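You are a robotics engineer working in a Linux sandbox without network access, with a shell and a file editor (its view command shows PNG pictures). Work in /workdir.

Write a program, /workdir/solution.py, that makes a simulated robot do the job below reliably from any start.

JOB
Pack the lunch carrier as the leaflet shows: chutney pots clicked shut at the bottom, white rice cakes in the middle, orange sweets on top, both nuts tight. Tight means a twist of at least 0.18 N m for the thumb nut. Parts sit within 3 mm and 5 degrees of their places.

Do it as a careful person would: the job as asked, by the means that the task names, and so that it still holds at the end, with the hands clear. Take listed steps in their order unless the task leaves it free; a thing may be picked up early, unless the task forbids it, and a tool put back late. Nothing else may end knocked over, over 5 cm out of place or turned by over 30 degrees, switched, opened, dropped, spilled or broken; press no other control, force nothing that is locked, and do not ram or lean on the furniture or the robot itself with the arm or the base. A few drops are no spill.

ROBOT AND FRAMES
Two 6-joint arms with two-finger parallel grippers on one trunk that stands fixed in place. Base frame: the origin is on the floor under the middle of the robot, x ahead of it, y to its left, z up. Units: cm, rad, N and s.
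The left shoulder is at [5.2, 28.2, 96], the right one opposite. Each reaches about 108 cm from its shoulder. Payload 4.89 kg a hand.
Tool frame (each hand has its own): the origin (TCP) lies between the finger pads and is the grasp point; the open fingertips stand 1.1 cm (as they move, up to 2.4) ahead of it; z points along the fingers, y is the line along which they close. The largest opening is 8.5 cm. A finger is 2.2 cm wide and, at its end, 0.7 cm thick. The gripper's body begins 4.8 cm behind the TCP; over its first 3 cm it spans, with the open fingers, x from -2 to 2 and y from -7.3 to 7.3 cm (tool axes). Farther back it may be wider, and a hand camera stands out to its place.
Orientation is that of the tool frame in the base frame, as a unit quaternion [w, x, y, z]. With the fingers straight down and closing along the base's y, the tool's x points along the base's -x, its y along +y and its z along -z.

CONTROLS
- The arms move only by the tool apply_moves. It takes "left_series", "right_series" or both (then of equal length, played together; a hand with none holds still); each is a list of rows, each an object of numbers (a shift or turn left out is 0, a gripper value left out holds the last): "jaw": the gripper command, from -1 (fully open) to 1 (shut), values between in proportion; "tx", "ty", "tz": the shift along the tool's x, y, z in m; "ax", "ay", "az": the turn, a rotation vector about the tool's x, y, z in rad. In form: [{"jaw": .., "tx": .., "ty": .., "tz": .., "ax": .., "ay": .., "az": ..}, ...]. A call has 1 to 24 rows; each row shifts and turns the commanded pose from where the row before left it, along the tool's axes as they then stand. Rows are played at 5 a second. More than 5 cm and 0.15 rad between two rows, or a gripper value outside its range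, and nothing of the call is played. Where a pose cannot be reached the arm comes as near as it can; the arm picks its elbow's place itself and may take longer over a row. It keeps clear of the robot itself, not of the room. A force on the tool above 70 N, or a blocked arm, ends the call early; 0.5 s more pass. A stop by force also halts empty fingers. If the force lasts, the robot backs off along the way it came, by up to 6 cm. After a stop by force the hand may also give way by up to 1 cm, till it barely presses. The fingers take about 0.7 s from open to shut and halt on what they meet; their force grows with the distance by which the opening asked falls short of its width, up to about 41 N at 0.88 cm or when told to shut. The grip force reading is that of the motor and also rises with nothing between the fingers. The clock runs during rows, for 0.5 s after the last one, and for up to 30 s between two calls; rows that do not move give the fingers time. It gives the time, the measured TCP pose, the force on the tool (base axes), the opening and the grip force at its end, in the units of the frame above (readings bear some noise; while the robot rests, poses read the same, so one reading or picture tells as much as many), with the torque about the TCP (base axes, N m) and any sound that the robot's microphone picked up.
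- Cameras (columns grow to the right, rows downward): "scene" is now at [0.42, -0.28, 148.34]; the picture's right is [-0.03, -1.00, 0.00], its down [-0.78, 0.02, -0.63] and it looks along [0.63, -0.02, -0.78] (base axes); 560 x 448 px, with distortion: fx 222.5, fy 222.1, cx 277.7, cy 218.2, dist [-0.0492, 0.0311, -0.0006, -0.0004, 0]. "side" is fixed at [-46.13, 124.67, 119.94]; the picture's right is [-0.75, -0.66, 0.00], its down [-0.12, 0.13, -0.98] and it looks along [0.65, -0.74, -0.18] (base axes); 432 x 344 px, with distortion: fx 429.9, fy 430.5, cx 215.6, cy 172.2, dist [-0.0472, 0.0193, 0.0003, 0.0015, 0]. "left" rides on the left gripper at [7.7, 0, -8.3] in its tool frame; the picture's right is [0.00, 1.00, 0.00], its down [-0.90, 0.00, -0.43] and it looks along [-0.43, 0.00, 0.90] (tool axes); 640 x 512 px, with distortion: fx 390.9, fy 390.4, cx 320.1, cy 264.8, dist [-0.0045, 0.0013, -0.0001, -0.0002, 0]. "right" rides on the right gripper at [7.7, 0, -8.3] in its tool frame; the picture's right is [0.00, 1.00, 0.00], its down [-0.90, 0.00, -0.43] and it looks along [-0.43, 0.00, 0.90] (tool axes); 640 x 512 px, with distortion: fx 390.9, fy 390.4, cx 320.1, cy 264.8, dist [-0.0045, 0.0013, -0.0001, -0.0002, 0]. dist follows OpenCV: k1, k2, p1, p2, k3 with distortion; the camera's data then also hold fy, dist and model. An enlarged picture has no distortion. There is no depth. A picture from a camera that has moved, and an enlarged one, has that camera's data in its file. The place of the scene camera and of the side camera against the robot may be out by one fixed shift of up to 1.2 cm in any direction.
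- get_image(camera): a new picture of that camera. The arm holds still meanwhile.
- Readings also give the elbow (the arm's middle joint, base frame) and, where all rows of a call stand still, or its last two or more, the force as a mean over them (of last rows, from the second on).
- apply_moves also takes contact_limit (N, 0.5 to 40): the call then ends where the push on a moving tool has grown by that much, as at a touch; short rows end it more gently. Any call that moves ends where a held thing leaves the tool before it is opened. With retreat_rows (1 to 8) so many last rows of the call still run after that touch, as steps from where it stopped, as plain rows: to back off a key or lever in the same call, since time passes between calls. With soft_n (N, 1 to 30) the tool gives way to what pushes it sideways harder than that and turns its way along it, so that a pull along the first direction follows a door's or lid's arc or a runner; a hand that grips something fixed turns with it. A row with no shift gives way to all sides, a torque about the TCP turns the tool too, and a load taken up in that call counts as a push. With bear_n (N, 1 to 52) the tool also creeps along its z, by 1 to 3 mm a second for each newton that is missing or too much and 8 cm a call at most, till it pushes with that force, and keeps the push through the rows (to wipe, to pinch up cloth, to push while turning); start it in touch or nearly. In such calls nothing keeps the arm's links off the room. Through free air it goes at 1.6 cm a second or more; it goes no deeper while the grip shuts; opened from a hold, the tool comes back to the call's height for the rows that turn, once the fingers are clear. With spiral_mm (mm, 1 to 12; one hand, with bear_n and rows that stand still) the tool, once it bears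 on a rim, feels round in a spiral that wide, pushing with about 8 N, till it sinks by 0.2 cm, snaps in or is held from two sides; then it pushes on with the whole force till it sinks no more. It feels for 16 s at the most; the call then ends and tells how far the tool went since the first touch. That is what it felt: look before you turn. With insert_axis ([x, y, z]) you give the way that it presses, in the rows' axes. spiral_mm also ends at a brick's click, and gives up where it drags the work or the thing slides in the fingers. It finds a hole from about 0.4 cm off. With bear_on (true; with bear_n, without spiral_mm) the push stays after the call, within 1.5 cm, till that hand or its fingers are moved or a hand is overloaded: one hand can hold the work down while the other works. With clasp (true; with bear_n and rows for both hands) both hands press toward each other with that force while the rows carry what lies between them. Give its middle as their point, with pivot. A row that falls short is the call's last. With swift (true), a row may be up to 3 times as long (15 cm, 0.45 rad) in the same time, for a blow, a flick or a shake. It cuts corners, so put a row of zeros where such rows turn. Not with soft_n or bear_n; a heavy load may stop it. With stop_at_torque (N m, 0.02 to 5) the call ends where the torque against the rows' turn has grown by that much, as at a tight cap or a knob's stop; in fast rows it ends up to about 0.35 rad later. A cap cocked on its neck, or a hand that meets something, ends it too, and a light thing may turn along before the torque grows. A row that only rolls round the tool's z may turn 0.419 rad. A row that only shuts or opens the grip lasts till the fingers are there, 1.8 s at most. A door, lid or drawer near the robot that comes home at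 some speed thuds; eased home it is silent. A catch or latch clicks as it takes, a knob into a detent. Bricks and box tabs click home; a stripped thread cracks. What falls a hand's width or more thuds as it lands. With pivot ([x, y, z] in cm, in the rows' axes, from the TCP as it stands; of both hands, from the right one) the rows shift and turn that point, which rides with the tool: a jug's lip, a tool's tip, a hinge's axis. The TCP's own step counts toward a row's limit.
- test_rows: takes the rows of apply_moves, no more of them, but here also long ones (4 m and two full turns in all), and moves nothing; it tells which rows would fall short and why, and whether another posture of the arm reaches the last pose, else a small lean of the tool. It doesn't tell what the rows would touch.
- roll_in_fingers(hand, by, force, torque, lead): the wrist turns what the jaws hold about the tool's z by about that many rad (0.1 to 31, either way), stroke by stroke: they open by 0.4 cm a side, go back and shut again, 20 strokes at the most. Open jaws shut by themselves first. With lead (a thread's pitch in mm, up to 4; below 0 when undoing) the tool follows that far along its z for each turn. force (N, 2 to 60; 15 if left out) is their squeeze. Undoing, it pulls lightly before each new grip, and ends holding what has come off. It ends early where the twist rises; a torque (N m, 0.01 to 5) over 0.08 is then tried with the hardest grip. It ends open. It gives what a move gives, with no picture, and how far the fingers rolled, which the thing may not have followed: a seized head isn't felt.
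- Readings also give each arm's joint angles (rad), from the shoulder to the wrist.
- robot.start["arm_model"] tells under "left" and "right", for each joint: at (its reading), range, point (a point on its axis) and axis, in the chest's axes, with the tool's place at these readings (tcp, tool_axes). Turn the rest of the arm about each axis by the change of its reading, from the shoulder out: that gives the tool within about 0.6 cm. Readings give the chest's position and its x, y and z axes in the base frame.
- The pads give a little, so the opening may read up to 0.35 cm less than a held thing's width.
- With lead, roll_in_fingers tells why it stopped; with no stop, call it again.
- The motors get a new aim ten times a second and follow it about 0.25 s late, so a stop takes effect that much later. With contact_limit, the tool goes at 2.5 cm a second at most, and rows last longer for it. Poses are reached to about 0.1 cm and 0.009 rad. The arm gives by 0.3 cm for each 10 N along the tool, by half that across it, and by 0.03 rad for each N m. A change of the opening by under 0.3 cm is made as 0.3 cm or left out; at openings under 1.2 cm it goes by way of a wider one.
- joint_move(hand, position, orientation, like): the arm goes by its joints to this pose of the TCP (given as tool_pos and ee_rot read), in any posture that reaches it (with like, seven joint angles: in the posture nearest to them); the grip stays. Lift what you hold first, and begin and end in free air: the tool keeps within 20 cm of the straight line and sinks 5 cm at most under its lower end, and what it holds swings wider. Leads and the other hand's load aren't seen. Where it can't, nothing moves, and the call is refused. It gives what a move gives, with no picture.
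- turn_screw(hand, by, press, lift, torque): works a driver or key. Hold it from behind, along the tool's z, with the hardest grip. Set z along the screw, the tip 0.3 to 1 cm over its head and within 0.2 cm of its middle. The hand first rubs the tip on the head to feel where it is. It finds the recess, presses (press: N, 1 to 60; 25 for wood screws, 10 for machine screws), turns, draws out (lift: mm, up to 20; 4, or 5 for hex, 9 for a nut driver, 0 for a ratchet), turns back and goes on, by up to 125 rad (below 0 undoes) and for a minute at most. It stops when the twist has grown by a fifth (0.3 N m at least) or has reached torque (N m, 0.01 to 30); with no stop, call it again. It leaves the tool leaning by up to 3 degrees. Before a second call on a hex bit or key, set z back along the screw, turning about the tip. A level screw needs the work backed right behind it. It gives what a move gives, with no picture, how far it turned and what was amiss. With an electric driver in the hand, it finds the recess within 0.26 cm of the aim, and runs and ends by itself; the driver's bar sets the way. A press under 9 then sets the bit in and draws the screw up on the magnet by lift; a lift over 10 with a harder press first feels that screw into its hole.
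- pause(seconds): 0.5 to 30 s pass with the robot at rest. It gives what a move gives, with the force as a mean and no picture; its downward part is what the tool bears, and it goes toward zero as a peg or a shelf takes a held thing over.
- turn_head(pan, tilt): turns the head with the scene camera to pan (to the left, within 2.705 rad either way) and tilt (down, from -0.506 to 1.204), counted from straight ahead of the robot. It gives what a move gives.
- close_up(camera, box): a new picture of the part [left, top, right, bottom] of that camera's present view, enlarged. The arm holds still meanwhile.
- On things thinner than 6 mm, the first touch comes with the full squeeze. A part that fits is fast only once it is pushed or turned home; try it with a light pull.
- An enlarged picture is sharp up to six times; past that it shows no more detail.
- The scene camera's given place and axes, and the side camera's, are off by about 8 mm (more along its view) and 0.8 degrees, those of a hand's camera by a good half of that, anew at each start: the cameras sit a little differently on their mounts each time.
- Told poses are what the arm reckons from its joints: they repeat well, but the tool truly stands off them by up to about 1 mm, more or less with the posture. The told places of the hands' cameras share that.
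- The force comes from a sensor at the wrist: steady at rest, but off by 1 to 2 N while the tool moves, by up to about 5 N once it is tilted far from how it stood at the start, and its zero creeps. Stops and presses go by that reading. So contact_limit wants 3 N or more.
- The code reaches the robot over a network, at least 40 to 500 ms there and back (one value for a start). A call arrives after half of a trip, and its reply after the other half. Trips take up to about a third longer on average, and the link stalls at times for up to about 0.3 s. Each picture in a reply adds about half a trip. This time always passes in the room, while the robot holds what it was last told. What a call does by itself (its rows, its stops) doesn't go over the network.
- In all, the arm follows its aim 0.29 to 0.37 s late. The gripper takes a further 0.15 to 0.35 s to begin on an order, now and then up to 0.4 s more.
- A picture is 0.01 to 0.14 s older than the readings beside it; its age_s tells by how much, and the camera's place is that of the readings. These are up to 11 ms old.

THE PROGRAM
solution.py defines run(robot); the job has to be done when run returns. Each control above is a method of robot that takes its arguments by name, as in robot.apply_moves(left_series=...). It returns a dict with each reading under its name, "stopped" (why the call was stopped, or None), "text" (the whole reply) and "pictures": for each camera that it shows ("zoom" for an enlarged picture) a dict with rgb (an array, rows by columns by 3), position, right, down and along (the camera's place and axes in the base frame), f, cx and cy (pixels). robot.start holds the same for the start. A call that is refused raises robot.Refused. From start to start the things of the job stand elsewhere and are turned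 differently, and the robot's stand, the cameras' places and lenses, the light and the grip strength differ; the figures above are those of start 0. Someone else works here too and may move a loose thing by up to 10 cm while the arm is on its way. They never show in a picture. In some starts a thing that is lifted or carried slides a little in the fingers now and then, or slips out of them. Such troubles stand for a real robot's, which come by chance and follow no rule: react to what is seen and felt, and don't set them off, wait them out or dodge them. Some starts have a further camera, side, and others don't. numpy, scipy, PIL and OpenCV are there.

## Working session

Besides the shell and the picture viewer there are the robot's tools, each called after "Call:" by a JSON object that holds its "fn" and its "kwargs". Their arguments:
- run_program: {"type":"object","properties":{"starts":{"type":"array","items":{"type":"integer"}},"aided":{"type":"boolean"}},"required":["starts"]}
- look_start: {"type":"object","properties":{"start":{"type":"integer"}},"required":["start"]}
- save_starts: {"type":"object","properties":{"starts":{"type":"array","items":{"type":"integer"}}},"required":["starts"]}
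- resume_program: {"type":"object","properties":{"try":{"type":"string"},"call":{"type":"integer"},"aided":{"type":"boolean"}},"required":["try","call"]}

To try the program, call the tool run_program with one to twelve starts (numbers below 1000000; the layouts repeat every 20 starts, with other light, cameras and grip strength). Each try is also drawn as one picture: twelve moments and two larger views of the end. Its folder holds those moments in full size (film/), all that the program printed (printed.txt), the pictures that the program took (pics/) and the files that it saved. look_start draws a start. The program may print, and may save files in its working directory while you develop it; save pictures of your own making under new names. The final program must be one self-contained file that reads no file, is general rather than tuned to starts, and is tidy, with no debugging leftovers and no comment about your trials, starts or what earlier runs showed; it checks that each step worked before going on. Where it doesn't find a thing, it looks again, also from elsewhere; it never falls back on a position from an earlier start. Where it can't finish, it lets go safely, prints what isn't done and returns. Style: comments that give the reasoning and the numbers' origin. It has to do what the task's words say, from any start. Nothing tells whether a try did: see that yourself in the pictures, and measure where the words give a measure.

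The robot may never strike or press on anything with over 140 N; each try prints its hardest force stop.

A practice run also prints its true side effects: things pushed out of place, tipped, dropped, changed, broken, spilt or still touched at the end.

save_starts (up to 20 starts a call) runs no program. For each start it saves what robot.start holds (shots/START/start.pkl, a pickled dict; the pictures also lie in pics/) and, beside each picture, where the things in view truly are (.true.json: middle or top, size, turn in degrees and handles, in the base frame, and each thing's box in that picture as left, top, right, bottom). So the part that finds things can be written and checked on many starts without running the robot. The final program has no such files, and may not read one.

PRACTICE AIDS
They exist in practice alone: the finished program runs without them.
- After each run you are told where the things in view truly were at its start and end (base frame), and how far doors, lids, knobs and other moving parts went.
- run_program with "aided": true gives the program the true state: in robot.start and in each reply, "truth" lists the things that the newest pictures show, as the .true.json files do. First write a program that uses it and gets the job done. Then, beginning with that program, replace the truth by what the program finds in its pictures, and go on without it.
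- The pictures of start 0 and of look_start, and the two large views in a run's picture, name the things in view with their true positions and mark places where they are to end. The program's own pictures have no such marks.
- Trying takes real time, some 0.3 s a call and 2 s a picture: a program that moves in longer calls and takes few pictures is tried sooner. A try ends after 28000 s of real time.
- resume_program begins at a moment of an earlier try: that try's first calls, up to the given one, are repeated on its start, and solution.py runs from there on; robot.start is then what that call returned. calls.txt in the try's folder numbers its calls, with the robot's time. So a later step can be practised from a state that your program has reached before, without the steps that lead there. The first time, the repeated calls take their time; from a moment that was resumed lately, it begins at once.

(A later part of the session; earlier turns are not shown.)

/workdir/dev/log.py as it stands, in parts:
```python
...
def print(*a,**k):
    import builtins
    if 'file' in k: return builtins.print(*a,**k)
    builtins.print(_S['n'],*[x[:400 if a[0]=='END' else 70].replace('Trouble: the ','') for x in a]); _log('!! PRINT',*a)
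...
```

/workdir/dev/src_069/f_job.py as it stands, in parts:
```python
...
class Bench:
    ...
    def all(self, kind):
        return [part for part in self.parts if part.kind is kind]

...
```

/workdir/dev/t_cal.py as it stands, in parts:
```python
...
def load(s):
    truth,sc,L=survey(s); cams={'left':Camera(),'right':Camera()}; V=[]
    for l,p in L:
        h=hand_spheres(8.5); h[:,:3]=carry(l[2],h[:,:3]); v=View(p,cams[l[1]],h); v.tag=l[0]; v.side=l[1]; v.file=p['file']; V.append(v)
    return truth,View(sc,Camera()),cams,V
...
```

Call:
{"fn": "run_program", "kwargs": {"starts": [128,129,130,131,132,133,134,135,136,137,138,139]}}

```text
start 128: the program ran to its end; ended at 1449 s after 838 calls; force stops 0; side effects: none; picture: runs/069_start128/film.png
truly, at the start (base frame, cm): carrier frame middle [72.4, -3.0, 81.5], turned -43.0 degrees; lunch tin middle [62.2, -15.9, 76.2], turned -49.0 degrees; lunch tin middle [48.3, -2.0, 76.2], turned -49.0 degrees; lunch tin middle [57.5, 10.7, 76.2], turned -43.0 degrees; carrier lid middle [96.3, -22.4, 75.2], turned -40.0 degrees; carrier handle middle [79.8, 3.4, 76.6], turned -45.0 degrees; chutney pot middle [68.7, -28.6, 75.7], turned 82.0 degrees; rice cake middle [76.7, -34.9, 75.6], turned 133.0 degrees; sweet ball middle [82.1, -40.7, 76.0], turned 133.0 degrees; chutney pot middle [77.2, -23.6, 75.7], turned 133.0 degrees; rice cake middle [82.6, -29.4, 75.6], turned 133.0 degrees; sweet ball middle [87.9, -35.2, 76.0], turned 133.0 degrees; pot lid middle [82.9, -11.6, 74.6], turned 149.0 degrees; thumb nut middle [66.9, 21.8, 74.9], turned -125.0 degrees; pot lid middle [88.6, -7.6, 74.6], turned 131.0 degrees; thumb nut middle [69.1, 13.7, 74.9], turned 107.0 degrees
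truly, at the end (base frame, cm): carrier frame middle [72.5, -3.1, 81.5], turned -43.0 degrees; lunch tin middle [72.6, -3.0, 76.8], turned -43.0 degrees; lunch tin middle [72.6, -3.0, 80.9], turned -43.0 degrees; lunch tin middle [72.6, -3.0, 85.0], turned -43.0 degrees; carrier lid middle [72.6, -3.0, 88.0], turned -43.0 degrees; carrier handle middle [72.5, -3.1, 90.2], turned -43.0 degrees; chutney pot middle [70.5, -5.2, 76.3], turned 89.0 degrees; rice cake middle [74.6, -0.8, 80.3], turned 179.0 degrees; sweet ball middle [74.6, -0.8, 84.8], turned -171.0 degrees; chutney pot middle [74.5, -0.8, 76.3], turned -170.0 degrees; rice cake middle [70.5, -5.2, 80.3], turned 179.0 degrees; sweet ball middle [70.5, -5.2, 84.8], turned -100.0 degrees; pot lid middle [74.5, -0.8, 77.4], turned -164.0 degrees; thumb nut middle [67.1, 2.0, 88.9], turned 160.0 degrees; pot lid middle [70.5, -5.2, 77.4], turned 118.0 degrees; thumb nut middle [78.0, -8.1, 88.9], turned 5.0 degrees
Trouble: the sweet is not where it was.
The carrier is packed.

start 129: the program ran to its end; ended at 1723 s after 823 calls; force stops 0; side effects: none; picture: runs/069_start129/film.png
truly, at the start (base frame, cm): carrier frame middle [70.8, -5.0, 81.5], turned -52.0 degrees; lunch tin middle [57.5, -18.3, 76.2], turned 151.0 degrees; lunch tin middle [44.5, -0.9, 76.2], turned -48.0 degrees; lunch tin middle [56.4, 9.7, 76.2], turned -42.0 degrees; carrier lid middle [95.6, -19.4, 75.2], turned -43.0 degrees; carrier handle middle [75.8, 4.2, 76.6], turned -42.0 degrees; chutney pot middle [71.5, -29.2, 75.7], turned 142.0 degrees; rice cake middle [77.8, -34.1, 75.6], turned 142.0 degrees; sweet ball middle [79.7, -44.4, 75.6], turned -107.0 degrees; chutney pot middle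 [75.1, -21.5, 75.7], turned -146.0 degrees; rice cake middle [82.7, -27.7, 75.6], turned 142.0 degrees; sweet ball middle [88.9, -32.6, 76.0], turned 142.0 degrees; pot lid middle [85.1, -11.0, 74.6], turned 129.0 degrees; thumb nut middle [70.2, 24.7, 74.9], turned -12.0 degrees; pot lid middle [87.4, -3.5, 74.6], turned -139.0 degrees; thumb nut middle [65.3, 15.7, 74.9], turned 126.0 degrees
truly, at the end (base frame, cm): carrier frame middle [70.8, -5.0, 81.5], turned -52.0 degrees; lunch tin middle [70.7, -5.0, 80.9], turned 128.0 degrees; lunch tin middle [70.9, -5.0, 76.8], turned -52.0 degrees; lunch tin middle [70.7, -5.1, 85.0], turned -53.0 degrees; carrier lid middle [70.7, -4.9, 88.0], turned -53.0 degrees; carrier handle middle [70.7, -5.0, 90.2], turned -53.0 degrees; chutney pot middle [73.1, -3.1, 76.3], turned -180.0 degrees; rice cake middle [73.1, -3.1, 80.3], turned 160.0 degrees; sweet ball middle [68.4, -6.8, 84.8], turned -129.0 degrees; chutney pot middle [68.4, -6.9, 76.3], turned -67.0 degrees; rice cake middle [68.3, -6.8, 80.3], turned 164.0 degrees; sweet ball middle [73.0, -3.2, 84.8], turned 180.0 degrees; pot lid middle [73.1, -3.1, 77.4], turned -134.0 degrees; thumb nut middle [66.3, 0.8, 88.9], turned -53.0 degrees; pot lid middle [68.4, -6.9, 77.4], turned -154.0 degrees; thumb nut middle [75.3, -10.9, 88.9], turned 31.0 degrees
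Trouble: the rice cake is not where it was.
The carrier is packed.

start 130: the program ran to its end; ended at 1445 s after 842 calls; force stops 0; side effects: none; picture: runs/069_start130/film.png
truly, at the start (base frame, cm): carrier frame middle [71.0, 3.5, 81.5], turned -50.0 degrees; lunch tin middle [59.1, -8.3, 76.2], turned 43.0 degrees; lunch tin middle [45.6, 5.8, 76.2], turned -44.0 degrees; lunch tin middle [55.7, 16.9, 76.2], turned -40.0 degrees; carrier lid middle [95.1, -12.4, 75.2], turned -46.0 degrees; carrier handle middle [80.2, 10.2, 76.6], turned -39.0 degrees; chutney pot middle [71.0, -18.8, 75.7], turned 127.0 degrees; rice cake middle [75.8, -25.1, 75.6], turned 127.0 degrees; sweet ball middle [80.6, -31.4, 76.0], turned 127.0 degrees; chutney pot middle [77.4, -14.0, 75.7], turned 127.0 degrees; rice cake middle [82.2, -20.3, 75.6], turned 127.0 degrees; sweet ball middle [87.0, -26.6, 76.0], turned 127.0 degrees; pot lid middle [83.7, -5.0, 74.6], turned 142.0 degrees; thumb nut middle [68.8, 37.0, 74.9], turned -110.0 degrees; pot lid middle [89.0, 0.7, 74.6], turned 151.0 degrees; thumb nut middle [67.9, 21.2, 74.9], turned 29.0 degrees
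truly, at the end (base frame, cm): carrier frame middle [71.1, 3.6, 81.5], turned -50.0 degrees; lunch tin middle [71.1, 3.7, 76.8], turned -50.0 degrees; lunch tin middle [71.0, 3.6, 80.9], turned -50.0 degrees; lunch tin middle [71.1, 3.7, 85.0], turned -50.0 degrees; carrier lid middle [71.1, 3.6, 88.0], turned -49.0 degrees; carrier handle middle [71.0, 3.6, 90.2], turned -50.0 degrees; chutney pot middle [68.9, 1.7, 76.3], turned -172.0 degrees; rice cake middle [73.3, 5.7, 80.3], turned 168.0 degrees; sweet ball middle [73.5, 5.7, 84.8], turned -172.0 degrees; chutney pot middle [73.4, 5.6, 76.3], turned 78.0 degrees; rice cake middle [68.9, 1.7, 80.3], turned 169.0 degrees; sweet ball middle [68.9, 1.8, 84.8], turned -172.0 degrees; thumb nut middle [75.9, -2.1, 88.9], turned 165.0 degrees; thumb nut middle [66.3, 9.2, 88.9], turned -60.0 degrees; light switch rocker middle [69.6, 55.5, 119.3], turned to 7.0 degrees (shut -7.0, open 7.0)
truly, parts that move: light switch rocker turns from -7 (shut) to 7 (open) degrees: 7 at the start, 7 to 7 on the way, 7 at the end
The carrier is packed.

start 131: the program ran to its end; ended at 1722 s after 942 calls; force stops 0; side effects: none; picture: runs/069_start131/film.png
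truly, at the start (base frame, cm): carrier frame middle [76.4, 0.5, 81.5], turned -49.0 degrees; lunch tin middle [65.1, -11.8, 76.2], turned 129.0 degrees; lunch tin middle [47.6, 2.4, 76.2], turned -67.0 degrees; lunch tin middle [61.8, 14.4, 76.2], turned -49.0 degrees; carrier lid middle [106.3, -11.2, 75.2], turned -41.0 degrees; carrier handle middle [79.3, 13.7, 76.6], turned -47.0 degrees; chutney pot middle [76.4, -23.9, 75.7], turned 136.0 degrees; rice cake middle [82.2, -29.3, 75.6], turned 136.0 degrees; sweet ball middle [87.9, -34.8, 76.0], turned 136.0 degrees; chutney pot middle [83.4, -15.9, 75.7], turned -54.0 degrees; rice cake middle [88.4, -24.8, 75.6], turned -58.0 degrees; sweet ball middle [96.0, -27.9, 76.0], turned -31.0 degrees; pot lid middle [86.6, -8.3, 74.6], turned 139.0 degrees; thumb nut middle [63.7, 28.2, 74.9], turned 99.0 degrees; pot lid middle [94.2, -4.1, 74.6], turned 21.0 degrees; thumb nut middle [68.1, 22.7, 74.9], turned 124.0 degrees
truly, at the end (base frame, cm): carrier frame middle [76.4, 0.5, 81.5], turned -49.0 degrees; lunch tin middle [76.4, 0.6, 76.8], turned 131.0 degrees; lunch tin middle [76.4, 0.6, 85.0], turned -49.0 degrees; lunch tin middle [76.4, 0.5, 80.9], turned -49.0 degrees; carrier lid middle [76.5, 0.6, 88.0], turned -49.0 degrees; carrier handle middle [76.5, 0.6, 90.2], turned -50.0 degrees; chutney pot middle [78.7, 2.6, 76.3], turned -173.0 degrees; rice cake middle [74.2, -1.3, 80.3], turned 168.0 degrees; sweet ball middle [78.8, 2.6, 84.8], turned -172.0 degrees; chutney pot middle [74.2, -1.4, 76.3], turned 30.0 degrees; rice cake middle [78.8, 2.6, 80.3], turned -36.0 degrees; sweet ball middle [74.2, -1.3, 84.8], turned 60.0 degrees; pot lid middle [78.7, 2.6, 77.4], turned 180.0 degrees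; thumb nut middle [71.6, 6.1, 88.9], turned 6.0 degrees; pot lid middle [74.2, -1.4, 77.4], turned 31.0 degrees; thumb nut middle [81.3, -5.1, 88.9], turned 31.0 degrees
Trouble: the tin has slipped out.
Trouble: the handle has slipped out.
Trouble: the thumb nut has slipped out.
The carrier is packed.

start 132: the program ran to its end; ended at 1422 s after 844 calls; force stops 0; side effects: none; picture: runs/069_start132/film.png
truly, at the start (base frame, cm): carrier frame middle [63.5, -3.3, 81.5], turned -55.0 degrees; lunch tin middle [52.9, -16.5, 76.2], turned -50.0 degrees; lunch tin middle [39.0, -3.0, 76.2], turned -46.0 degrees; lunch tin middle [51.8, 12.8, 76.2], turned 135.0 degrees; carrier lid middle [89.1, -19.8, 75.2], turned -45.0 degrees; carrier handle middle [72.6, 1.7, 76.6], turned -44.0 degrees; chutney pot middle [65.1, -26.7, 75.7], turned -81.0 degrees; rice cake middle [72.1, -33.6, 75.6], turned 135.0 degrees; sweet ball middle [77.6, -39.2, 76.0], turned 135.0 degrees; chutney pot middle [73.6, -20.0, 75.7], turned -73.0 degrees; rice cake middle [77.7, -28.0, 75.6], turned 135.0 degrees; sweet ball middle [86.4, -33.1, 76.0], turned -95.0 degrees; pot lid middle [76.0, -13.1, 74.6], turned 135.0 degrees; thumb nut middle [68.0, 27.4, 74.9], turned -173.0 degrees; pot lid middle [82.2, -8.7, 74.6], turned 124.0 degrees; thumb nut middle [57.6, 25.8, 74.9], turned 127.0 degrees
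truly, at the end (base frame, cm): carrier frame middle [63.4, -3.3, 81.5], turned -55.0 degrees; lunch tin middle [63.5, -3.3, 80.9], turned -55.0 degrees; lunch tin middle [63.5, -3.3, 76.8], turned -55.0 degrees; lunch tin middle [63.4, -3.4, 85.0], turned 125.0 degrees; carrier lid middle [63.3, -3.3, 88.0], turned -55.0 degrees; carrier handle middle [63.4, -3.4, 90.2], turned -55.0 degrees; chutney pot middle [61.1, -5.0, 76.3], turned -6.0 degrees; rice cake middle [61.1, -5.0, 80.3], turned 160.0 degrees; sweet ball middle [65.9, -1.7, 84.8], turned 180.0 degrees; chutney pot middle [66.0, -1.7, 76.3], turned 2.0 degrees; rice cake middle [66.0, -1.5, 80.3], turned 160.0 degrees; thumb nut middle [59.2, 2.7, 88.9], turned 94.0 degrees; thumb nut middle [67.7, -9.4, 88.9], turned 52.0 degrees; light switch rocker middle [62.5, 48.4, 119.3], turned to 7.0 degrees (shut -7.0, open 7.0)
truly, parts that move: light switch rocker turns from -7 (shut) to 7 (open) degrees: 7 at the start, 7 to 7 on the way, 7 at the end
Trouble: the tin is not where it was.
The carrier is packed.

start 133: the program ran to its end; ended at 1567 s after 806 calls; force stops 0; side effects: none; picture: runs/069_start133/film.png
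truly, at the start (base frame, cm): carrier frame middle [67.9, 13.2, 81.5], turned -51.0 degrees; lunch tin middle [54.5, 4.8, 76.2], turned -52.0 degrees; lunch tin middle [40.0, 17.0, 76.2], turned 31.0 degrees; lunch tin middle [54.4, 27.6, 76.2], turned -45.0 degrees; carrier lid middle [93.1, -3.4, 75.2], turned -48.0 degrees; carrier handle middle [76.5, 20.7, 76.6], turned -45.0 degrees; chutney pot middle [68.3, -10.6, 75.7], turned 17.0 degrees; rice cake middle [73.1, -15.1, 75.6], turned 133.0 degrees; sweet ball middle [80.4, -22.1, 76.0], turned -170.0 degrees; chutney pot middle [73.5, -3.9, 75.7], turned 133.0 degrees; rice cake middle [78.9, -9.6, 75.6], turned 133.0 degrees; sweet ball middle [84.3, -15.4, 76.0], turned 133.0 degrees; pot lid middle [78.7, 4.7, 74.6], turned 130.0 degrees; thumb nut middle [69.4, 45.5, 74.9], turned -172.0 degrees; pot lid middle [85.2, 8.1, 74.6], turned 117.0 degrees; thumb nut middle [59.8, 36.5, 74.9], turned 23.0 degrees
truly, at the end (base frame, cm): carrier frame middle [67.9, 13.3, 81.5], turned -51.0 degrees; lunch tin middle [67.9, 13.3, 76.8], turned -51.0 degrees; lunch tin middle [68.0, 13.4, 80.9], turned -51.0 degrees; lunch tin middle [67.9, 13.3, 85.0], turned -51.0 degrees; carrier lid middle [68.0, 13.4, 88.0], turned -51.0 degrees; carrier handle middle [68.0, 13.4, 90.2], turned -51.0 degrees; chutney pot middle [65.7, 11.5, 76.3], turned 46.0 degrees; rice cake middle [70.4, 15.3, 80.3], turned 163.0 degrees; sweet ball middle [65.7, 11.6, 84.8], turned -81.0 degrees; chutney pot middle [70.3, 15.3, 76.3], turned -178.0 degrees; rice cake middle [65.7, 11.5, 80.3], turned 171.0 degrees; sweet ball middle [70.3, 15.2, 84.8], turned -108.0 degrees; pot lid middle [65.7, 11.5, 77.4], turned 149.0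 degrees; thumb nut middle [63.3, 19.1, 88.9], turned 89.0 degrees; pot lid middle [70.3, 15.3, 77.4], turned 166.0 degrees; thumb nut middle [72.6, 7.5, 88.9], turned -65.0 degrees
The carrier is packed.

start 134: the program ran to its end; ended at 1532 s after 825 calls; force stops 0; side effects: none; picture: runs/069_start134/film.png
truly, at the start (base frame, cm): carrier frame middle [64.1, 9.2, 81.5], turned -40.0 degrees; lunch tin middle [53.2, -2.1, 76.2], turned -43.0 degrees; lunch tin middle [37.4, 13.1, 76.2], turned -41.0 degrees; lunch tin middle [52.3, 27.0, 76.2], turned -54.0 degrees; carrier lid middle [88.6, -6.0, 75.2], turned -33.0 degrees; carrier handle middle [72.4, 18.9, 76.6], turned -43.0 degrees; chutney pot middle [61.6, -15.1, 75.7], turned -53.0 degrees; rice cake middle [68.8, -20.1, 75.6], turned 132.0 degrees; sweet ball middle [65.6, -27.0, 75.7], turned -76.0 degrees; chutney pot middle [69.9, -6.4, 75.7], turned 61.0 degrees; rice cake middle [74.7, -14.7, 75.6], turned 132.0 degrees; sweet ball middle [78.2, -22.2, 76.0], turned -33.0 degrees; pot lid middle [75.6, 0.7, 74.6], turned -132.0 degrees; thumb nut middle [60.7, 44.9, 74.9], turned 27.0 degrees; pot lid middle [81.3, 6.1, 74.6], turned -142.0 degrees; thumb nut middle [65.0, 41.2, 74.9], turned 114.0 degrees
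truly, at the end (base frame, cm): carrier frame middle [64.2, 9.3, 81.5], turned -40.0 degrees; lunch tin middle [64.2, 9.3, 76.8], turned -40.0 degrees; lunch tin middle [64.2, 9.2, 80.9], turned -40.0 degrees; lunch tin middle [64.2, 9.2, 85.0], turned -41.0 degrees; carrier lid middle [64.2, 9.3, 88.0], turned -40.0 degrees; carrier handle middle [64.2, 9.4, 90.2], turned -40.0 degrees; chutney pot middle [62.3, 6.9, 76.3], turned 49.0 degrees; rice cake middle [66.1, 11.5, 80.3], turned 153.0 degrees; sweet ball middle [62.3, 7.0, 84.8], turned -67.0 degrees; chutney pot middle [66.2, 11.5, 76.3], turned 90.0 degrees; rice cake middle [62.3, 7.0, 80.3], turned 112.0 degrees; sweet ball middle [66.1, 11.5, 84.8], turned 37.0 degrees; pot lid middle [62.3, 6.9, 77.4], turned -92.0 degrees; thumb nut middle [69.8, 4.5, 88.9], turned -11.0 degrees; pot lid middle [66.2, 11.5, 77.4], turned -132.0 degrees; thumb nut middle [58.5, 14.1, 88.9], turned -79.0 degrees
Trouble: the chutney pot is not where it was.
The carrier is packed.

start 135: the program ran to its end; ended at 1385 s after 841 calls; force stops 0; side effects: none; picture: runs/069_start135/film.png
truly, at the start (base frame, cm): carrier frame middle [68.9, 1.5, 81.5], turned -44.0 degrees; lunch tin middle [57.1, -11.5, 76.2], turned -55.0 degrees; lunch tin middle [43.4, 3.2, 76.2], turned -50.0 degrees; lunch tin middle [54.4, 13.4, 76.2], turned -45.0 degrees; carrier lid middle [94.5, -17.9, 75.2], turned -46.0 degrees; carrier handle middle [76.2, 6.9, 76.6], turned -45.0 degrees; chutney pot middle [68.2, -24.7, 75.7], turned -145.0 degrees; rice cake middle [72.7, -31.8, 75.6], turned 135.0 degrees; sweet ball middle [77.2, -39.7, 76.0], turned 24.0 degrees; chutney pot middle [72.8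, -20.6, 75.7], turned 135.0 degrees; rice cake middle [78.4, -26.2, 75.6], turned 135.0 degrees; sweet ball middle [85.4, -33.1, 76.0], turned -129.0 degrees; pot lid middle [81.1, -9.4, 74.6], turned 137.0 degrees; thumb nut middle [60.9, 32.3, 74.9], turned 127.0 degrees; pot lid middle [88.0, -6.0, 74.6], turned 134.0 degrees; thumb nut middle [59.2, 24.5, 74.9], turned 85.0 degrees
truly, at the end (base frame, cm): carrier frame middle [68.9, 1.6, 81.5], turned -44.0 degrees; lunch tin middle [68.9, 1.6, 80.9], turned -45.0 degrees; lunch tin middle [68.8, 1.7, 76.8], turned -44.0 degrees; lunch tin middle [68.9, 1.7, 85.0], turned -45.0 degrees; carrier lid middle [68.9, 1.7, 88.0], turned -44.0 degrees; carrier handle middle [68.9, 1.7, 90.2], turned -44.0 degrees; chutney pot middle [66.8, -0.3, 76.3], turned -69.0 degrees; rice cake middle [66.7, -0.4, 80.3], turned 171.0 degrees; sweet ball middle [66.8, -0.3, 84.8], turned 98.0 degrees; chutney pot middle [71.0, 3.9, 76.3], turned -179.0 degrees; rice cake middle [71.0, 3.8, 80.3], turned 171.0 degrees; sweet ball middle [71.0, 3.9, 84.8], turned -34.0 degrees; pot lid middle [71.0, 3.9, 77.4], turned 170.0 degrees; thumb nut middle [74.2, -3.5, 88.9], turned 68.0 degrees; pot lid middle [66.8, -0.3, 77.4], turned 121.0 degrees; thumb nut middle [63.6, 6.8, 88.9], turned -5.0 degrees
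The carrier is packed.

start 136: the program ran to its end; ended at 1561 s after 914 calls; force stops 0; side effects: none; picture: runs/069_start136/film.png
truly, at the start (base frame, cm): carrier frame middle [67.4, -0.1, 81.5], turned -50.0 degrees; lunch tin middle [58.2, -13.3, 76.2], turned -45.0 degrees; lunch tin middle [43.1, 0.9, 76.2], turned 127.0 degrees; lunch tin middle [53.3, 14.0, 76.2], turned -48.0 degrees; carrier lid middle [94.3, -17.2, 75.2], turned -44.0 degrees; carrier handle middle [73.5, 7.6, 76.6], turned -48.0 degrees; chutney pot middle [67.8, -28.1, 75.7], turned -98.0 degrees; rice cake middle [74.6, -30.7, 75.6], turned 139.0 degrees; sweet ball middle [78.9, -37.4, 76.0], turned -38.0 degrees; chutney pot middle [74.9, -16.9, 75.7], turned -8.0 degrees; rice cake middle [79.9, -24.7, 75.6], turned 139.0 degrees; sweet ball middle [88.1, -28.0, 76.0], turned 71.0 degrees; pot lid middle [79.7, -8.7, 74.6], turned 141.0 degrees; thumb nut middle [58.6, 26.1, 74.9], turned -136.0 degrees; pot lid middle [86.3, -3.6, 74.6], turned 151.0 degrees; thumb nut middle [68.9, 28.0, 74.9], turned 171.0 degrees
truly, at the end (base frame, cm): carrier frame middle [67.5, -0.1, 81.5], turned -51.0 degrees; lunch tin middle [67.5, 0.0, 76.8], turned -50.0 degrees; lunch tin middle [67.5, -0.1, 80.9], turned 129.0 degrees; lunch tin middle [67.5, 0.0, 85.0], turned -51.0 degrees; carrier lid middle [67.5, -0.1, 88.0], turned -51.0 degrees; carrier handle middle [67.5, 0.0, 90.2], turned -50.0 degrees; chutney pot middle [65.3, -1.9, 76.3], turned -18.0 degrees; rice cake middle [65.1, -2.0, 80.3], turned 98.0 degrees; sweet ball middle [65.2, -1.9, 84.8], turned -49.0 degrees; chutney pot middle [69.9, 1.9, 76.3], turned 72.0 degrees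; rice cake middle [69.9, 1.9, 80.3], turned 158.0 degrees; thumb nut middle [72.2, -5.8, 88.9], turned 147.0 degrees; thumb nut middle [62.8, 5.6, 88.9], turned -48.0 degrees; light switch rocker middle [66.1, 51.9, 119.3], turned to 7.0 degrees (shut -7.0, open 7.0)
truly, parts that move: light switch rocker turns from -7 (shut) to 7 (open) degrees: 7 at the start, 7 to 7 on the way, 7 at the end
Trouble: the tin is not where it was.
The carrier is packed.

start 137: the program ran to its end; ended at 1347 s after 790 calls; force stops 0; side effects: none; picture: runs/069_start137/film.png
truly, at the start (base frame, cm): carrier frame middle [77.1, -3.3, 81.5], turned -49.0 degrees; lunch tin middle [67.1, -15.8, 76.2], turned -54.0 degrees; lunch tin middle [53.0, -0.2, 76.2], turned -47.0 degrees; lunch tin middle [62.3, 11.7, 76.2], turned 139.0 degrees; carrier lid middle [102.6, -20.1, 75.2], turned -34.0 degrees; carrier handle middle [86.7, 4.3, 76.6], turned -40.0 degrees; chutney pot middle [78.7, -27.8, 75.7], turned -110.0 degrees; rice cake middle [83.1, -34.3, 75.6], turned 134.0 degrees; sweet ball middle [88.6, -39.9, 76.0], turned 134.0 degrees; chutney pot middle [83.2, -23.1, 75.7], turned 134.0 degrees; rice cake middle [88.8, -28.7, 75.6], turned 134.0 degrees; sweet ball middle [95.1, -36.6, 76.0], turned 115.0 degrees; pot lid middle [88.1, -11.9, 74.6], turned 142.0 degrees; thumb nut middle [71.0, 25.7, 74.9], turned 175.0 degrees; pot lid middle [95.5, -6.2, 74.6], turned 138.0 degrees; thumb nut middle [83.1, 26.1, 74.9], turned 79.0 degrees
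truly, at the end (base frame, cm): carrier frame middle [77.1, -3.2, 81.5], turned -50.0 degrees; lunch tin middle [77.1, -3.2, 76.8], turned -49.0 degrees; lunch tin middle [77.1, -3.3, 80.9], turned -50.0 degrees; lunch tin middle [77.1, -3.2, 85.0], turned 130.0 degrees; carrier lid middle [77.2, -3.2, 88.0], turned -49.0 degrees; carrier handle middle [77.2, -3.2, 90.2], turned -50.0 degrees; rice cake middle [74.8, -5.1, 80.3], turned 174.0 degrees; sweet ball middle [79.4, -1.3, 84.8], turned -175.0 degrees; chutney pot middle [74.9, -5.1, 76.3], turned -175.0 degrees; rice cake middle [79.4, -1.3, 80.3], turned 165.0 degrees; sweet ball middle [74.8, -5.1, 84.8], turned -155.0 degrees; pot lid middle [79.5, -1.3, 77.4], turned 172.0 degrees; thumb nut middle [81.9, -8.9, 88.9], turned 107.0 degrees; pot lid middle [74.9, -5.1, 77.4], turned 139.0 degrees; thumb nut middle [72.4, 2.4, 88.9], turned 20.0 degrees; light switch rocker middle [76.7, 48.4, 119.3], turned to 7.0 degrees (shut -7.0, open 7.0)
truly, parts that move: light switch rocker turns from -7 (shut) to 7 (open) degrees: 7 at the start, 7 to 7 on the way, 7 at the end
The carrier is packed.

start 138: the program ran to its end; ended at 1693 s after 834 calls; force stops 0; side effects: none; picture: runs/069_start138/film.png
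truly, at the start (base frame, cm): carrier frame middle [72.3, -3.8, 81.5], turned -37.0 degrees; lunch tin middle [59.8, -15.4, 76.2], turned -50.0 degrees; lunch tin middle [41.9, -0.5, 76.2], turned -15.0 degrees; lunch tin middle [57.9, 9.1, 76.2], turned -45.0 degrees; carrier lid middle [95.6, -19.4, 75.2], turned -46.0 degrees; carrier handle middle [79.8, 3.4, 76.6], turned -45.0 degrees; chutney pot middle [71.0, -27.5, 75.7], turned 132.0 degrees; rice cake middle [76.4, -33.3, 75.6], turned 132.0 degrees; sweet ball middle [80.4, -40.4, 76.0], turned -32.0 degrees; chutney pot middle [76.9, -22.1, 75.7], turned 132.0 degrees; rice cake middle [82.3, -27.9, 75.6], turned 132.0 degrees; sweet ball middle [88.7, -35.7, 76.0], turned 119.0 degrees; pot lid middle [83.6, -13.4, 74.6], turned 131.0 degrees; thumb nut middle [70.1, 24.0, 74.9], turned -51.0 degrees; pot lid middle [88.8, -8.4, 74.6], turned 131.0 degrees; thumb nut middle [68.5, 16.8, 74.9], turned 159.0 degrees
truly, at the end (base frame, cm): carrier frame middle [72.4, -3.8, 81.5], turned -38.0 degrees; lunch tin middle [72.4, -3.7, 76.8], turned -37.0 degrees; lunch tin middle [72.4, -3.8, 85.0], turned -37.0 degrees; lunch tin middle [72.4, -3.7, 80.9], turned -38.0 degrees; carrier lid middle [72.4, -3.7, 88.0], turned -37.0 degrees; carrier handle middle [72.4, -3.7, 90.2], turned -38.0 degrees; chutney pot middle [70.6, -6.0, 76.3], turned -165.0 degrees; rice cake middle [70.5, -6.1, 80.3], turned -176.0 degrees; sweet ball middle [74.2, -1.3, 84.8], turned -20.0 degrees; chutney pot middle [74.3, -1.3, 76.3], turned -164.0 degrees; rice cake middle [74.2, -1.3, 80.3], turned 179.0 degrees; thumb nut middle [66.5, 0.7, 88.9], turned -125.0 degrees; thumb nut middle [78.2, -8.3, 88.9],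 turned 64.0 degrees; light switch rocker middle [69.6, 48.4, 119.3], turned to 7.0 degrees (shut -7.0, open 7.0)
truly, parts that move: light switch rocker turns from -7 (shut) to 7 (open) degrees: 7 at the start, 7 to 7 on the way, 7 at the end
Trouble: the sweet is not where it was.
The carrier is packed.

start 139: the program ran to its end; ended at 1461 s after 878 calls; force stops 0; side effects: none; picture: runs/069_start139/film.png
truly, at the start (base frame, cm): carrier frame middle [63.1, -4.1, 81.5], turned -46.0 degrees; lunch tin middle [53.2, -15.5, 76.2], turned -50.0 degrees; lunch tin middle [39.6, -0.7, 76.2], turned -40.0 degrees; lunch tin middle [50.7, 11.6, 76.2], turned -47.0 degrees; carrier lid middle [88.4, -19.0, 75.2], turned -49.0 degrees; carrier handle middle [70.2, 4.1, 76.6], turned -56.0 degrees; chutney pot middle [58.6, -32.2, 75.3], turned -6.0 degrees; rice cake middle [69.4, -32.6, 75.6], turned 132.0 degrees; sweet ball middle [75.4, -40.0, 76.0], turned -114.0 degrees; chutney pot middle [70.0, -21.4, 75.7], turned 132.0 degrees; rice cake middle [75.3, -27.3, 75.6], turned 132.0 degrees; sweet ball middle [82.2, -32.9, 76.0], turned 147.0 degrees; pot lid middle [76.0, -13.1, 74.6], turned 135.0 degrees; thumb nut middle [63.4, 24.2, 74.9], turned 152.0 degrees; pot lid middle [79.2, -6.6, 74.6], turned 157.0 degrees; thumb nut middle [65.3, 17.1, 74.9], turned 164.0 degrees
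truly, at the end (base frame, cm): carrier frame middle [63.2, -4.0, 81.5], turned -48.0 degrees; lunch tin middle [63.1, -4.0, 76.8], turned -47.0 degrees; lunch tin middle [63.2, -4.0, 80.9], turned -48.0 degrees; lunch tin middle [63.1, -4.0, 85.0], turned -48.0 degrees; carrier lid middle [63.2, -3.9, 88.0], turned -47.0 degrees; carrier handle middle [63.2, -4.0, 90.2], turned -48.0 degrees; chutney pot middle [65.4, -1.9, 76.3], turned -3.0 degrees; rice cake middle [61.1, -5.9, 80.3], turned 170.0 degrees; sweet ball middle [65.4, -1.9, 84.8], turned -22.0 degrees; chutney pot middle [61.0, -5.9, 76.3], turned -174.0 degrees; rice cake middle [65.5, -1.9, 80.3], turned 168.0 degrees; sweet ball middle [60.9, -5.9, 84.8], turned -170.0 degrees; pot lid middle [65.4, -1.9, 77.4], turned 148.0 degrees; thumb nut middle [68.2, -9.5, 88.9], turned 99.0 degrees; thumb nut middle [58.2, 1.4, 88.9], turned 121.0 degrees; light switch rocker middle [62.5, 48.4, 119.3], turned to 7.0 degrees (shut -7.0, open 7.0)
truly, parts that move: light switch rocker turns from -7 (shut) to 7 (open) degrees: 7 at the start, 7 to 7 on the way, 7 at the end
Trouble: the tin is not where it was.
The carrier is packed.
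```

```bash
cd /workdir; ls runs/069_start130 runs/069_start130/film; ls runs/069_start130/pics | wc -l; ls runs/069_start130/pics | head -5; ls runs/069_start130/pics | tail -3; cat tmp/v.py | cut -c1-200 | tail -15
```

```text
runs/069_start130:
calls.txt
film
film.png
pics
printed.txt
solution.py

runs/069_start130/film:
00_0s.png
01_32s.png
02_109s.png
03_156s.png
04_220s.png
05_347s.png
06_482s.png
07_745s.png
08_873s.png
09_1022s.png
10_1262s.png
11_1445s.png
272
000_left.json
000_left.png
000_right.json
000_right.png
000_scene.json
847_left.png
882_left.json
882_left.png
118:"72.5 -3.8 -37|72.5 -3.8 72.5 -3.7 72.4 -3.8 72.5 -3.7 72.4 -3.7|74.4 -1.3 70.7 -6 74.4 -1.3 70.8 -6 74.3 -1.3 70.6 -6.1 74.4 -1.3 70.8 -6|66.6 .7 78.3 -8.3",
119:"63.1 -4 -47|63.2 -3.9 63 -3.9 63.1 -3.9 63.1 -3.9 63.1 -4|65.3 -1.9 60.8 -5.9 65.3 -1.8 60.9 -6 65.2 -1.9 60.9 -5.9 65.3 -1.9|68.2 -9.4 58.1 1.4",
120:"72.6 -3.2 -45|72.7 -3.2 72.6 -3.2 72.6 -3.2 72.7 -3.1 72.7 -3.2|70.6 -5.3 70.5 -5.2 70.5 -5.3 74.9 -1.1 74.8 -1 74.8 -1 74.9 -1.1 70.6 -5.3|67.3 2 77.9 -8.4",
121:"71.9 -3.4 -41|72 -3.4 71.9 -3.5 71.9 -3.3 72 -3.4 71.9 -3.4|74.1 -1.1 73.9 -1.1 73.9 -1.1 70 -5.7 70.1 -5.8 70 -5.5 74.1 -1.1 70 -5.7|77.5 -8.3 66.3 1.4",
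122:"69.1 6.8 -43|69.2 6.7 69.1 6.8 69.1 6.7 69.2 6.7 69.1 6.8|71.2 9.2 71.3 9 67.2 4.7|63.7 11.8 74.5 1.7",
123:"66.8 -4.5 -46|66.8 -4.4 66.8 -4.4 66.7 -4.4 66.8 -4.3 66.8 -4.4|69.1 -2.2 64.6 -6.4 68.9 -2.2 64.7 -6.4 68.9 -2.3 64.5 -6.6 64.7 -6.4 69.1 -2.2|61.7 .9 71.9 -9.8",
124:"65.1 2.9 -45|65.1 2.9 65.1 3 65.1 3 65.1 3 65.1 3|63 .9 67.2 5.1 63 .8|70.3 -2.4 59.8 8.1",
125:"68.5 1.7 -43|68.5 1.8 68.5 1.8 68.5 1.7 68.6 1.8 68.5 1.7|70.6 4 66.5 -.4 70.6 4 66.6 -.3 70.4 4 66.5 -.4 70.6 4|63.1 6.7 74 -3.3",
126:"63.8 -3.9 -50|63.8 -3.8 63.8 -4 63.8 -3.9 63.8 -3.8 63.9 -3.9|61.6 -5.7 61.5 -5.8 66.1 -2 66.3 -1.9 66.1 -2 61.5 -5.7 66.3 -1.9|59.1 1.7 68.5 -9.6",
127:"71.2 -3.8 -45|71.2 -3.7 71.1 -3.7 71.2 -3.8 71.2 -3.8 71.3 -3.8|73.4 -1.6 69.1 -5.8 69.1 -5.8 73.2 -1.6 73.3 -1.7 69.1 -5.8|66 1.5 76.4 -9"}
for s,t in D.items():
    f,*G=[np.array(x.split(),float) for x in t.split('|')]; o=[]
    for g,places in zip(G,([0],[3j,-3j],[7.4,-7.4])):
        z=(g[::2]+1j*g[1::2]-f[0]-1j*f[1])*np.exp(-1j*np.radians(f[2])); o.append('%d: %.1f'%(len(z),10*np.abs(z[:,None]-places).min(1).max()))
    print(s,'worst mm  discs',o[0],' contents',o[1],' nuts',o[2])
```

View /workdir/runs/069_start131/film.png

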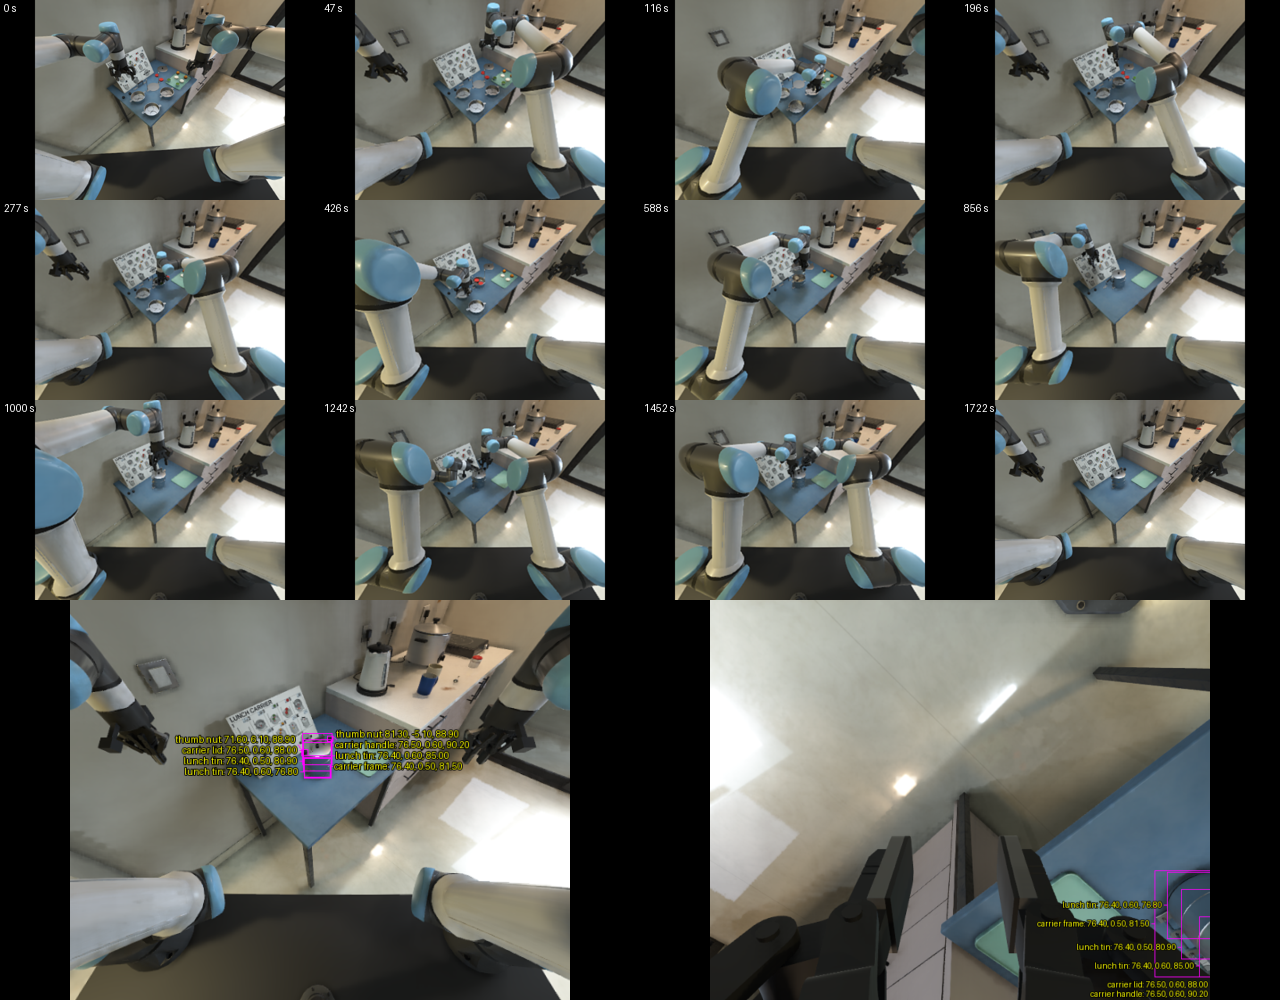

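```bash
cd /workdir && cat runs/069_start130/pics/847_left.json | head -c 600; echo; cat > tmp/v.py <<'E'
import numpy as np
D={128:"72.5 -3.1 -43|72.6 -3 72.6 -3 72.6 -3 72.6 -3 72.5 -3.1|70.5 -5.2 74.6 -.8 74.6 -.8 74.5 -.8 70.5 -5.2 70.5 -5.2 74.5 -.8 70.5 -5.2|67.1 2 78 -8.1",
129:"70.8 -5 -52|70.7 -5 70.9 -5 70.7 -5.1 70.7 -4.9 70.7 -5|73.1 -3.1 73.1 -3.1 68.4 -6.8 68.4 -6.9 68.3 -6.8 73 -3.2 73.1 -3.1 68.4 -6.9|66.3 .8 75.3 -10.9",
130:"71.1 3.6 -50|71.1 3.7 71 3.6 71.1 3.7 71.1 3.6 71 3.6|68.9 1.7 73.3 5.7 73.5 5.7 73.4 5.6 68.9 1.7 68.9 1.8|75.9 -2.1 66.3 9.2",
131:"76.4 .5 -49|76.4 .6 76.4 .6 76.4 .5 76.5 .6 76.5 .6|78.7 2.6 74.2 -1.3 78.8 2.6 74.2 -1.4 78.8 2.6 74.2 -1.3 78.7 2.6 74.2 -1.4|71.6 6.1 81.3 -5.1",
132:"63.4 -3.3 -55|63.5 -3.3 63.5 -3.3 63.4 -3.4 63.3 -3.3 63.4 -3.4|61.1 -5 61.1 -5 65.9 -1.7 66 -1.7 66 -1.5|59.2 2.7 67.7 -9.4",
133:"67.9 13.3 -51|67.9 13.3 68 13.4 67.9 13.3 68 13.4 68 13.4|65.7 11.5 70.4 15.3 65.7 11.6 70.3 15.3 65.7 11.5 70.3 15.2 65.7 11.5 70.3 15.3|63.3 19.1 72.6 7.5",
134:"64.2 9.3 -40|64.2 9.3 64.2 9.2 64.2 9.2 64.2 9.3 64.2 9.4|62.3 6.9 66.1 11.5 62.3 7 66.2 11.5 62.3 7 66.1 11.5 62.3 6.9 66.2 11.5|69.8 4.5 58.5 14.1",
135:"68.9 1.6 -44|68.9 1.6 68.8 1.7 68.9 1.7 68.9 1.7 68.9 1.7|66.8 -.3 66.7 -.4 66.8 -.3 71 3.9 71 3.8 71 3.9 71 3.9 66.8 -.3|74.2 -3.5 63.6 6.8",
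136:"67.5 -.1 -51|67.5 0 67.5 -.1 67.5 0 67.5 -.1 67.5 0|65.3 -1.9 65.1 -2 65.2 -1.9 69.9 1.9 69.9 1.9|72.2 -5.8 62.8 5.6",
137:"77.1 -3.2 -50|77.1 -3.2 77.1 -3.3 77.1 -3.2 77.2 -3.2 77.2 -3.2|74.8 -5.1 79.4 -1.3 74.9 -5.1 79.4 -1.3 74.8 -5.1 79.5 -1.3 74.9 -5.1|81.9 -8.9 72.4 2.4",
138:"72.4 -3.8 -38|72.4 -3.7 72.4 -3.8 72.4 -3.7 72.4 -3.7 72.4 -3.7|70.6 -6 70.5 -6.1 74.2 -1.3 74.3 -1.3 74.2 -1.3|66.5 .7 78.2 -8.3",
139:"63.2 -4 -48|63.1 -4 63.2 -4 63.1 -4 63.2 -3.9 63.2 -4|65.4 -1.9 61.1 -5.9 65.4 -1.9 61 -5.9 65.5 -1.9 60.9 -5.9 65.4 -1.9|68.2 -9.5 58.2 1.4"}
if __name__=='__main__':
  for s,t in D.items():
    f,*G=[np.array(x.split(),float) for x in t.split('|')]; o=[]
    for g,places in zip(G,([0],[3j,-3j],[7.4,-7.4])):
        z=(g[::2]+1j*g[1::2]-f[0]-1j*f[1])*np.exp(-1j*np.radians(f[2])); o.append('%d: %.1f'%(len(z),10*np.abs(z[:,None]-places).min(1).max()))
    print(s,'worst mm  discs',o[0],' contents',o[1],' nuts',o[2])
E
python3 tmp/v.py
cat > tmp/hid.py <<'E'
import sys,glob,json,cv2,numpy as np
sys.path.insert(0,'tmp'); from v import D
cols=[]
for s in (130,132,136,137,138,139):
    x,y,a=map(float,D[s].split('|')[0].split()); a=np.radians(a); col=[]
    for z,test in ((78.0,lambda h:(h[0]<8 or h[0]>170) and h[1]>110),(84.6,lambda h:8<=h[0]<25 and h[1]>120)):
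        best=np.zeros((210,210,3),np.uint8)
        for j in sorted(glob.glob(f'runs/069_start{s}/pics/*[ft].json'),key=lambda p:int(p.split('/')[-1].split('_')[0])):
            c=json.load(open(j)); P=np.array(c['position']); R=np.array([c['right'],c['down'],c['along']])
            if c['along'][2]>-.99 or not 100<P[2]<115 or np.hypot(P[0]-x,P[1]-y)>3: continue
            pr=lambda p:(lambda q:q[:,:2]/q[:,2:]*c['f']+(c['cx'],c['cy']))((np.atleast_2d(p)-P)@R.T)
            im=cv2.imread(j[:-4]+'png'); H=cv2.cvtColor(cv2.blur(im,(9,9)),cv2.COLOR_BGR2HSV)
            W=[np.array((x-k*np.sin(a),y+k*np.cos(a),z)) for k in (3,-3)]
            if all(test(H[int(v),int(u)]) for u,v in pr(W)):
                u,v=pr((x,y,z))[0].astype(int); best=cv2.resize(im[v-120:v+120,u-120:u+120],(210,210)); cv2.putText(best,f"{s} {j.split('/')[-1][:3]}",(2,12),0,.4,(0,255,255))
        col.append(best)
    cols.append(np.vstack(col))
cv2.imwrite('tmp/hidden.png',np.hstack(cols))
E
python3 tmp/hid.py
```

```text
{"position": [61.25, 15.05, 104.08], "right": [0.7641, 0.6451, -0.0008], "down": [0.5831, -0.6901, 0.4286], "along": [0.2759, -0.328, -0.9035], "f": 390.9, "cx": 320.1, "cy": 264.8, "fy": 390.4, "dist": [-0.0045, 0.0013, -0.0001, -0.0002, 0], "model": "radial", "age_s": 0.022}
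128 worst mm  discs 5: 1.4  contents 8: 1.2  nuts 2: 1.0
129 worst mm  discs 5: 1.4  contents 8: 1.7  nuts 2: 0.9
130 worst mm  discs 5: 1.0  contents 6: 2.0  nuts 2: 0.8
131 worst mm  discs 5: 1.4  contents 8: 1.9  nuts 2: 0.6
132 worst mm  discs 5: 1.0  contents 5: 1.9  nuts 2: 0.8
133 worst mm  discs 5: 1.4  contents 8: 2.3  nuts 2: 0.8
134 worst mm  discs 5: 1.0  contents 8: 1.2  nuts 2: 0.8
135 worst mm  discs 5: 1.4  contents 8: 2.6  nuts 2: 0.6
136 worst mm  discs 5: 1.0  contents 5: 1.6  nuts 2: 0.7
137 worst mm  discs 5: 1.0  contents 7: 1.1  nuts 2: 0.9
138 worst mm  discs 5: 1.0  contents 5: 1.7  nuts 2: 0.9
139 worst mm  discs 5: 1.0  contents 7: 1.7  nuts 2: 1.1
```

View /workdir/tmp/hidden.png

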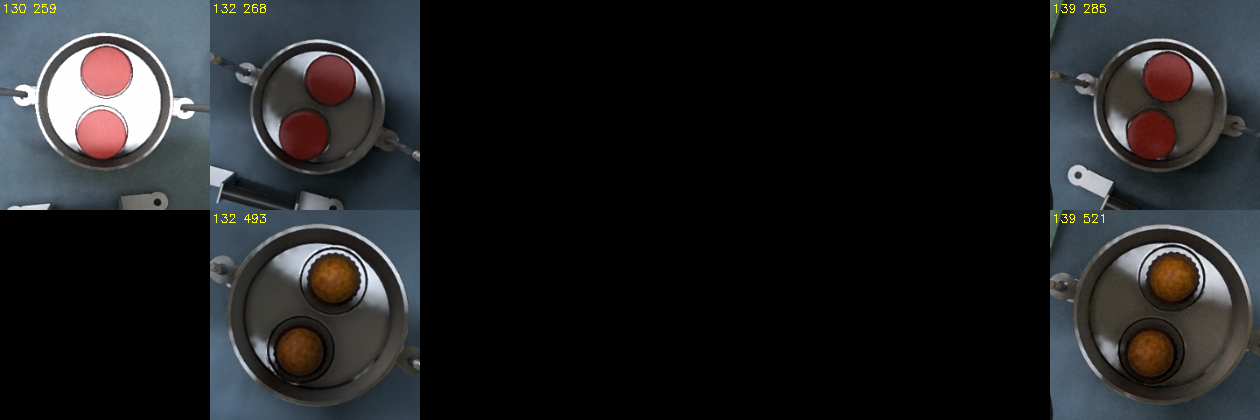

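```bash
cd /workdir && cmp solution.py runs/069_start139/solution.py && echo same; grep -n -i -E "start [0-9]|trial|run [0-9]|debug|earlier run" solution.py; sed -n 1,30p solution.py
```

```text
same
539:TRIALS = np.vstack([np.zeros(6), RANDOM.uniform(-2, 2, (3000, 6))])
544:    Least squares alone may settle on a neighbouring edge, so trial poses are scored first."""
547:        trials = TRIALS * freedom * scale
548:        score = -0.1 * ((TRIALS * scale * (freedom > 0)) ** 2).sum(1)
552:                moved = np.clip(sensitivity(part, view, points, normals)[0] @ trials.T, -60, 60)
558:        part.T = part.T @ pose(*trials[score.argmax()].reshape(2, 3))
"""Packs a three-tier lunch carrier in the order of its leaflet.

Lengths are in cm, angles in rad, forces in N. A pose is a 4 x 4 matrix in the base frame.
"""
import contextlib
import functools
import itertools

import cv2
import numpy as np
from scipy.spatial.transform import Rotation


class Trouble(Exception):
    """A step did not go as planned; the text says what was seen or felt."""


# ---------------------------------------------------------------- poses

def pose(position=(0, 0, 0), turn=(0, 0, 0)):
    T = np.eye(4)
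    T[:3, :3] = cv2.Rodrigues(np.array(turn, float))[0]
    T[:3, 3] = position
    return T


def level(position, yaw=0.0):
    return pose(position, (0, 0, yaw))
```

```bash
cd /workdir && sed -i "s/c\['along'\]\[2\]>-.99 or not 100<P\[2\]<115 or np.hypot(P\[0\]-x,P\[1\]-y)>3/c['along'][2]>-.93 or not 100<P[2]<118 or np.hypot(P[0]-x,P[1]-y)>9/" tmp/hid.py && python3 tmp/hid.py; grep -c . runs/069_start136/calls.txt; for s in 130 132 136 137 138 139; do grep -c -i "snap" runs/069_start$s/calls.txt; done
```

```text
914
0
0
0
0
0
0
```

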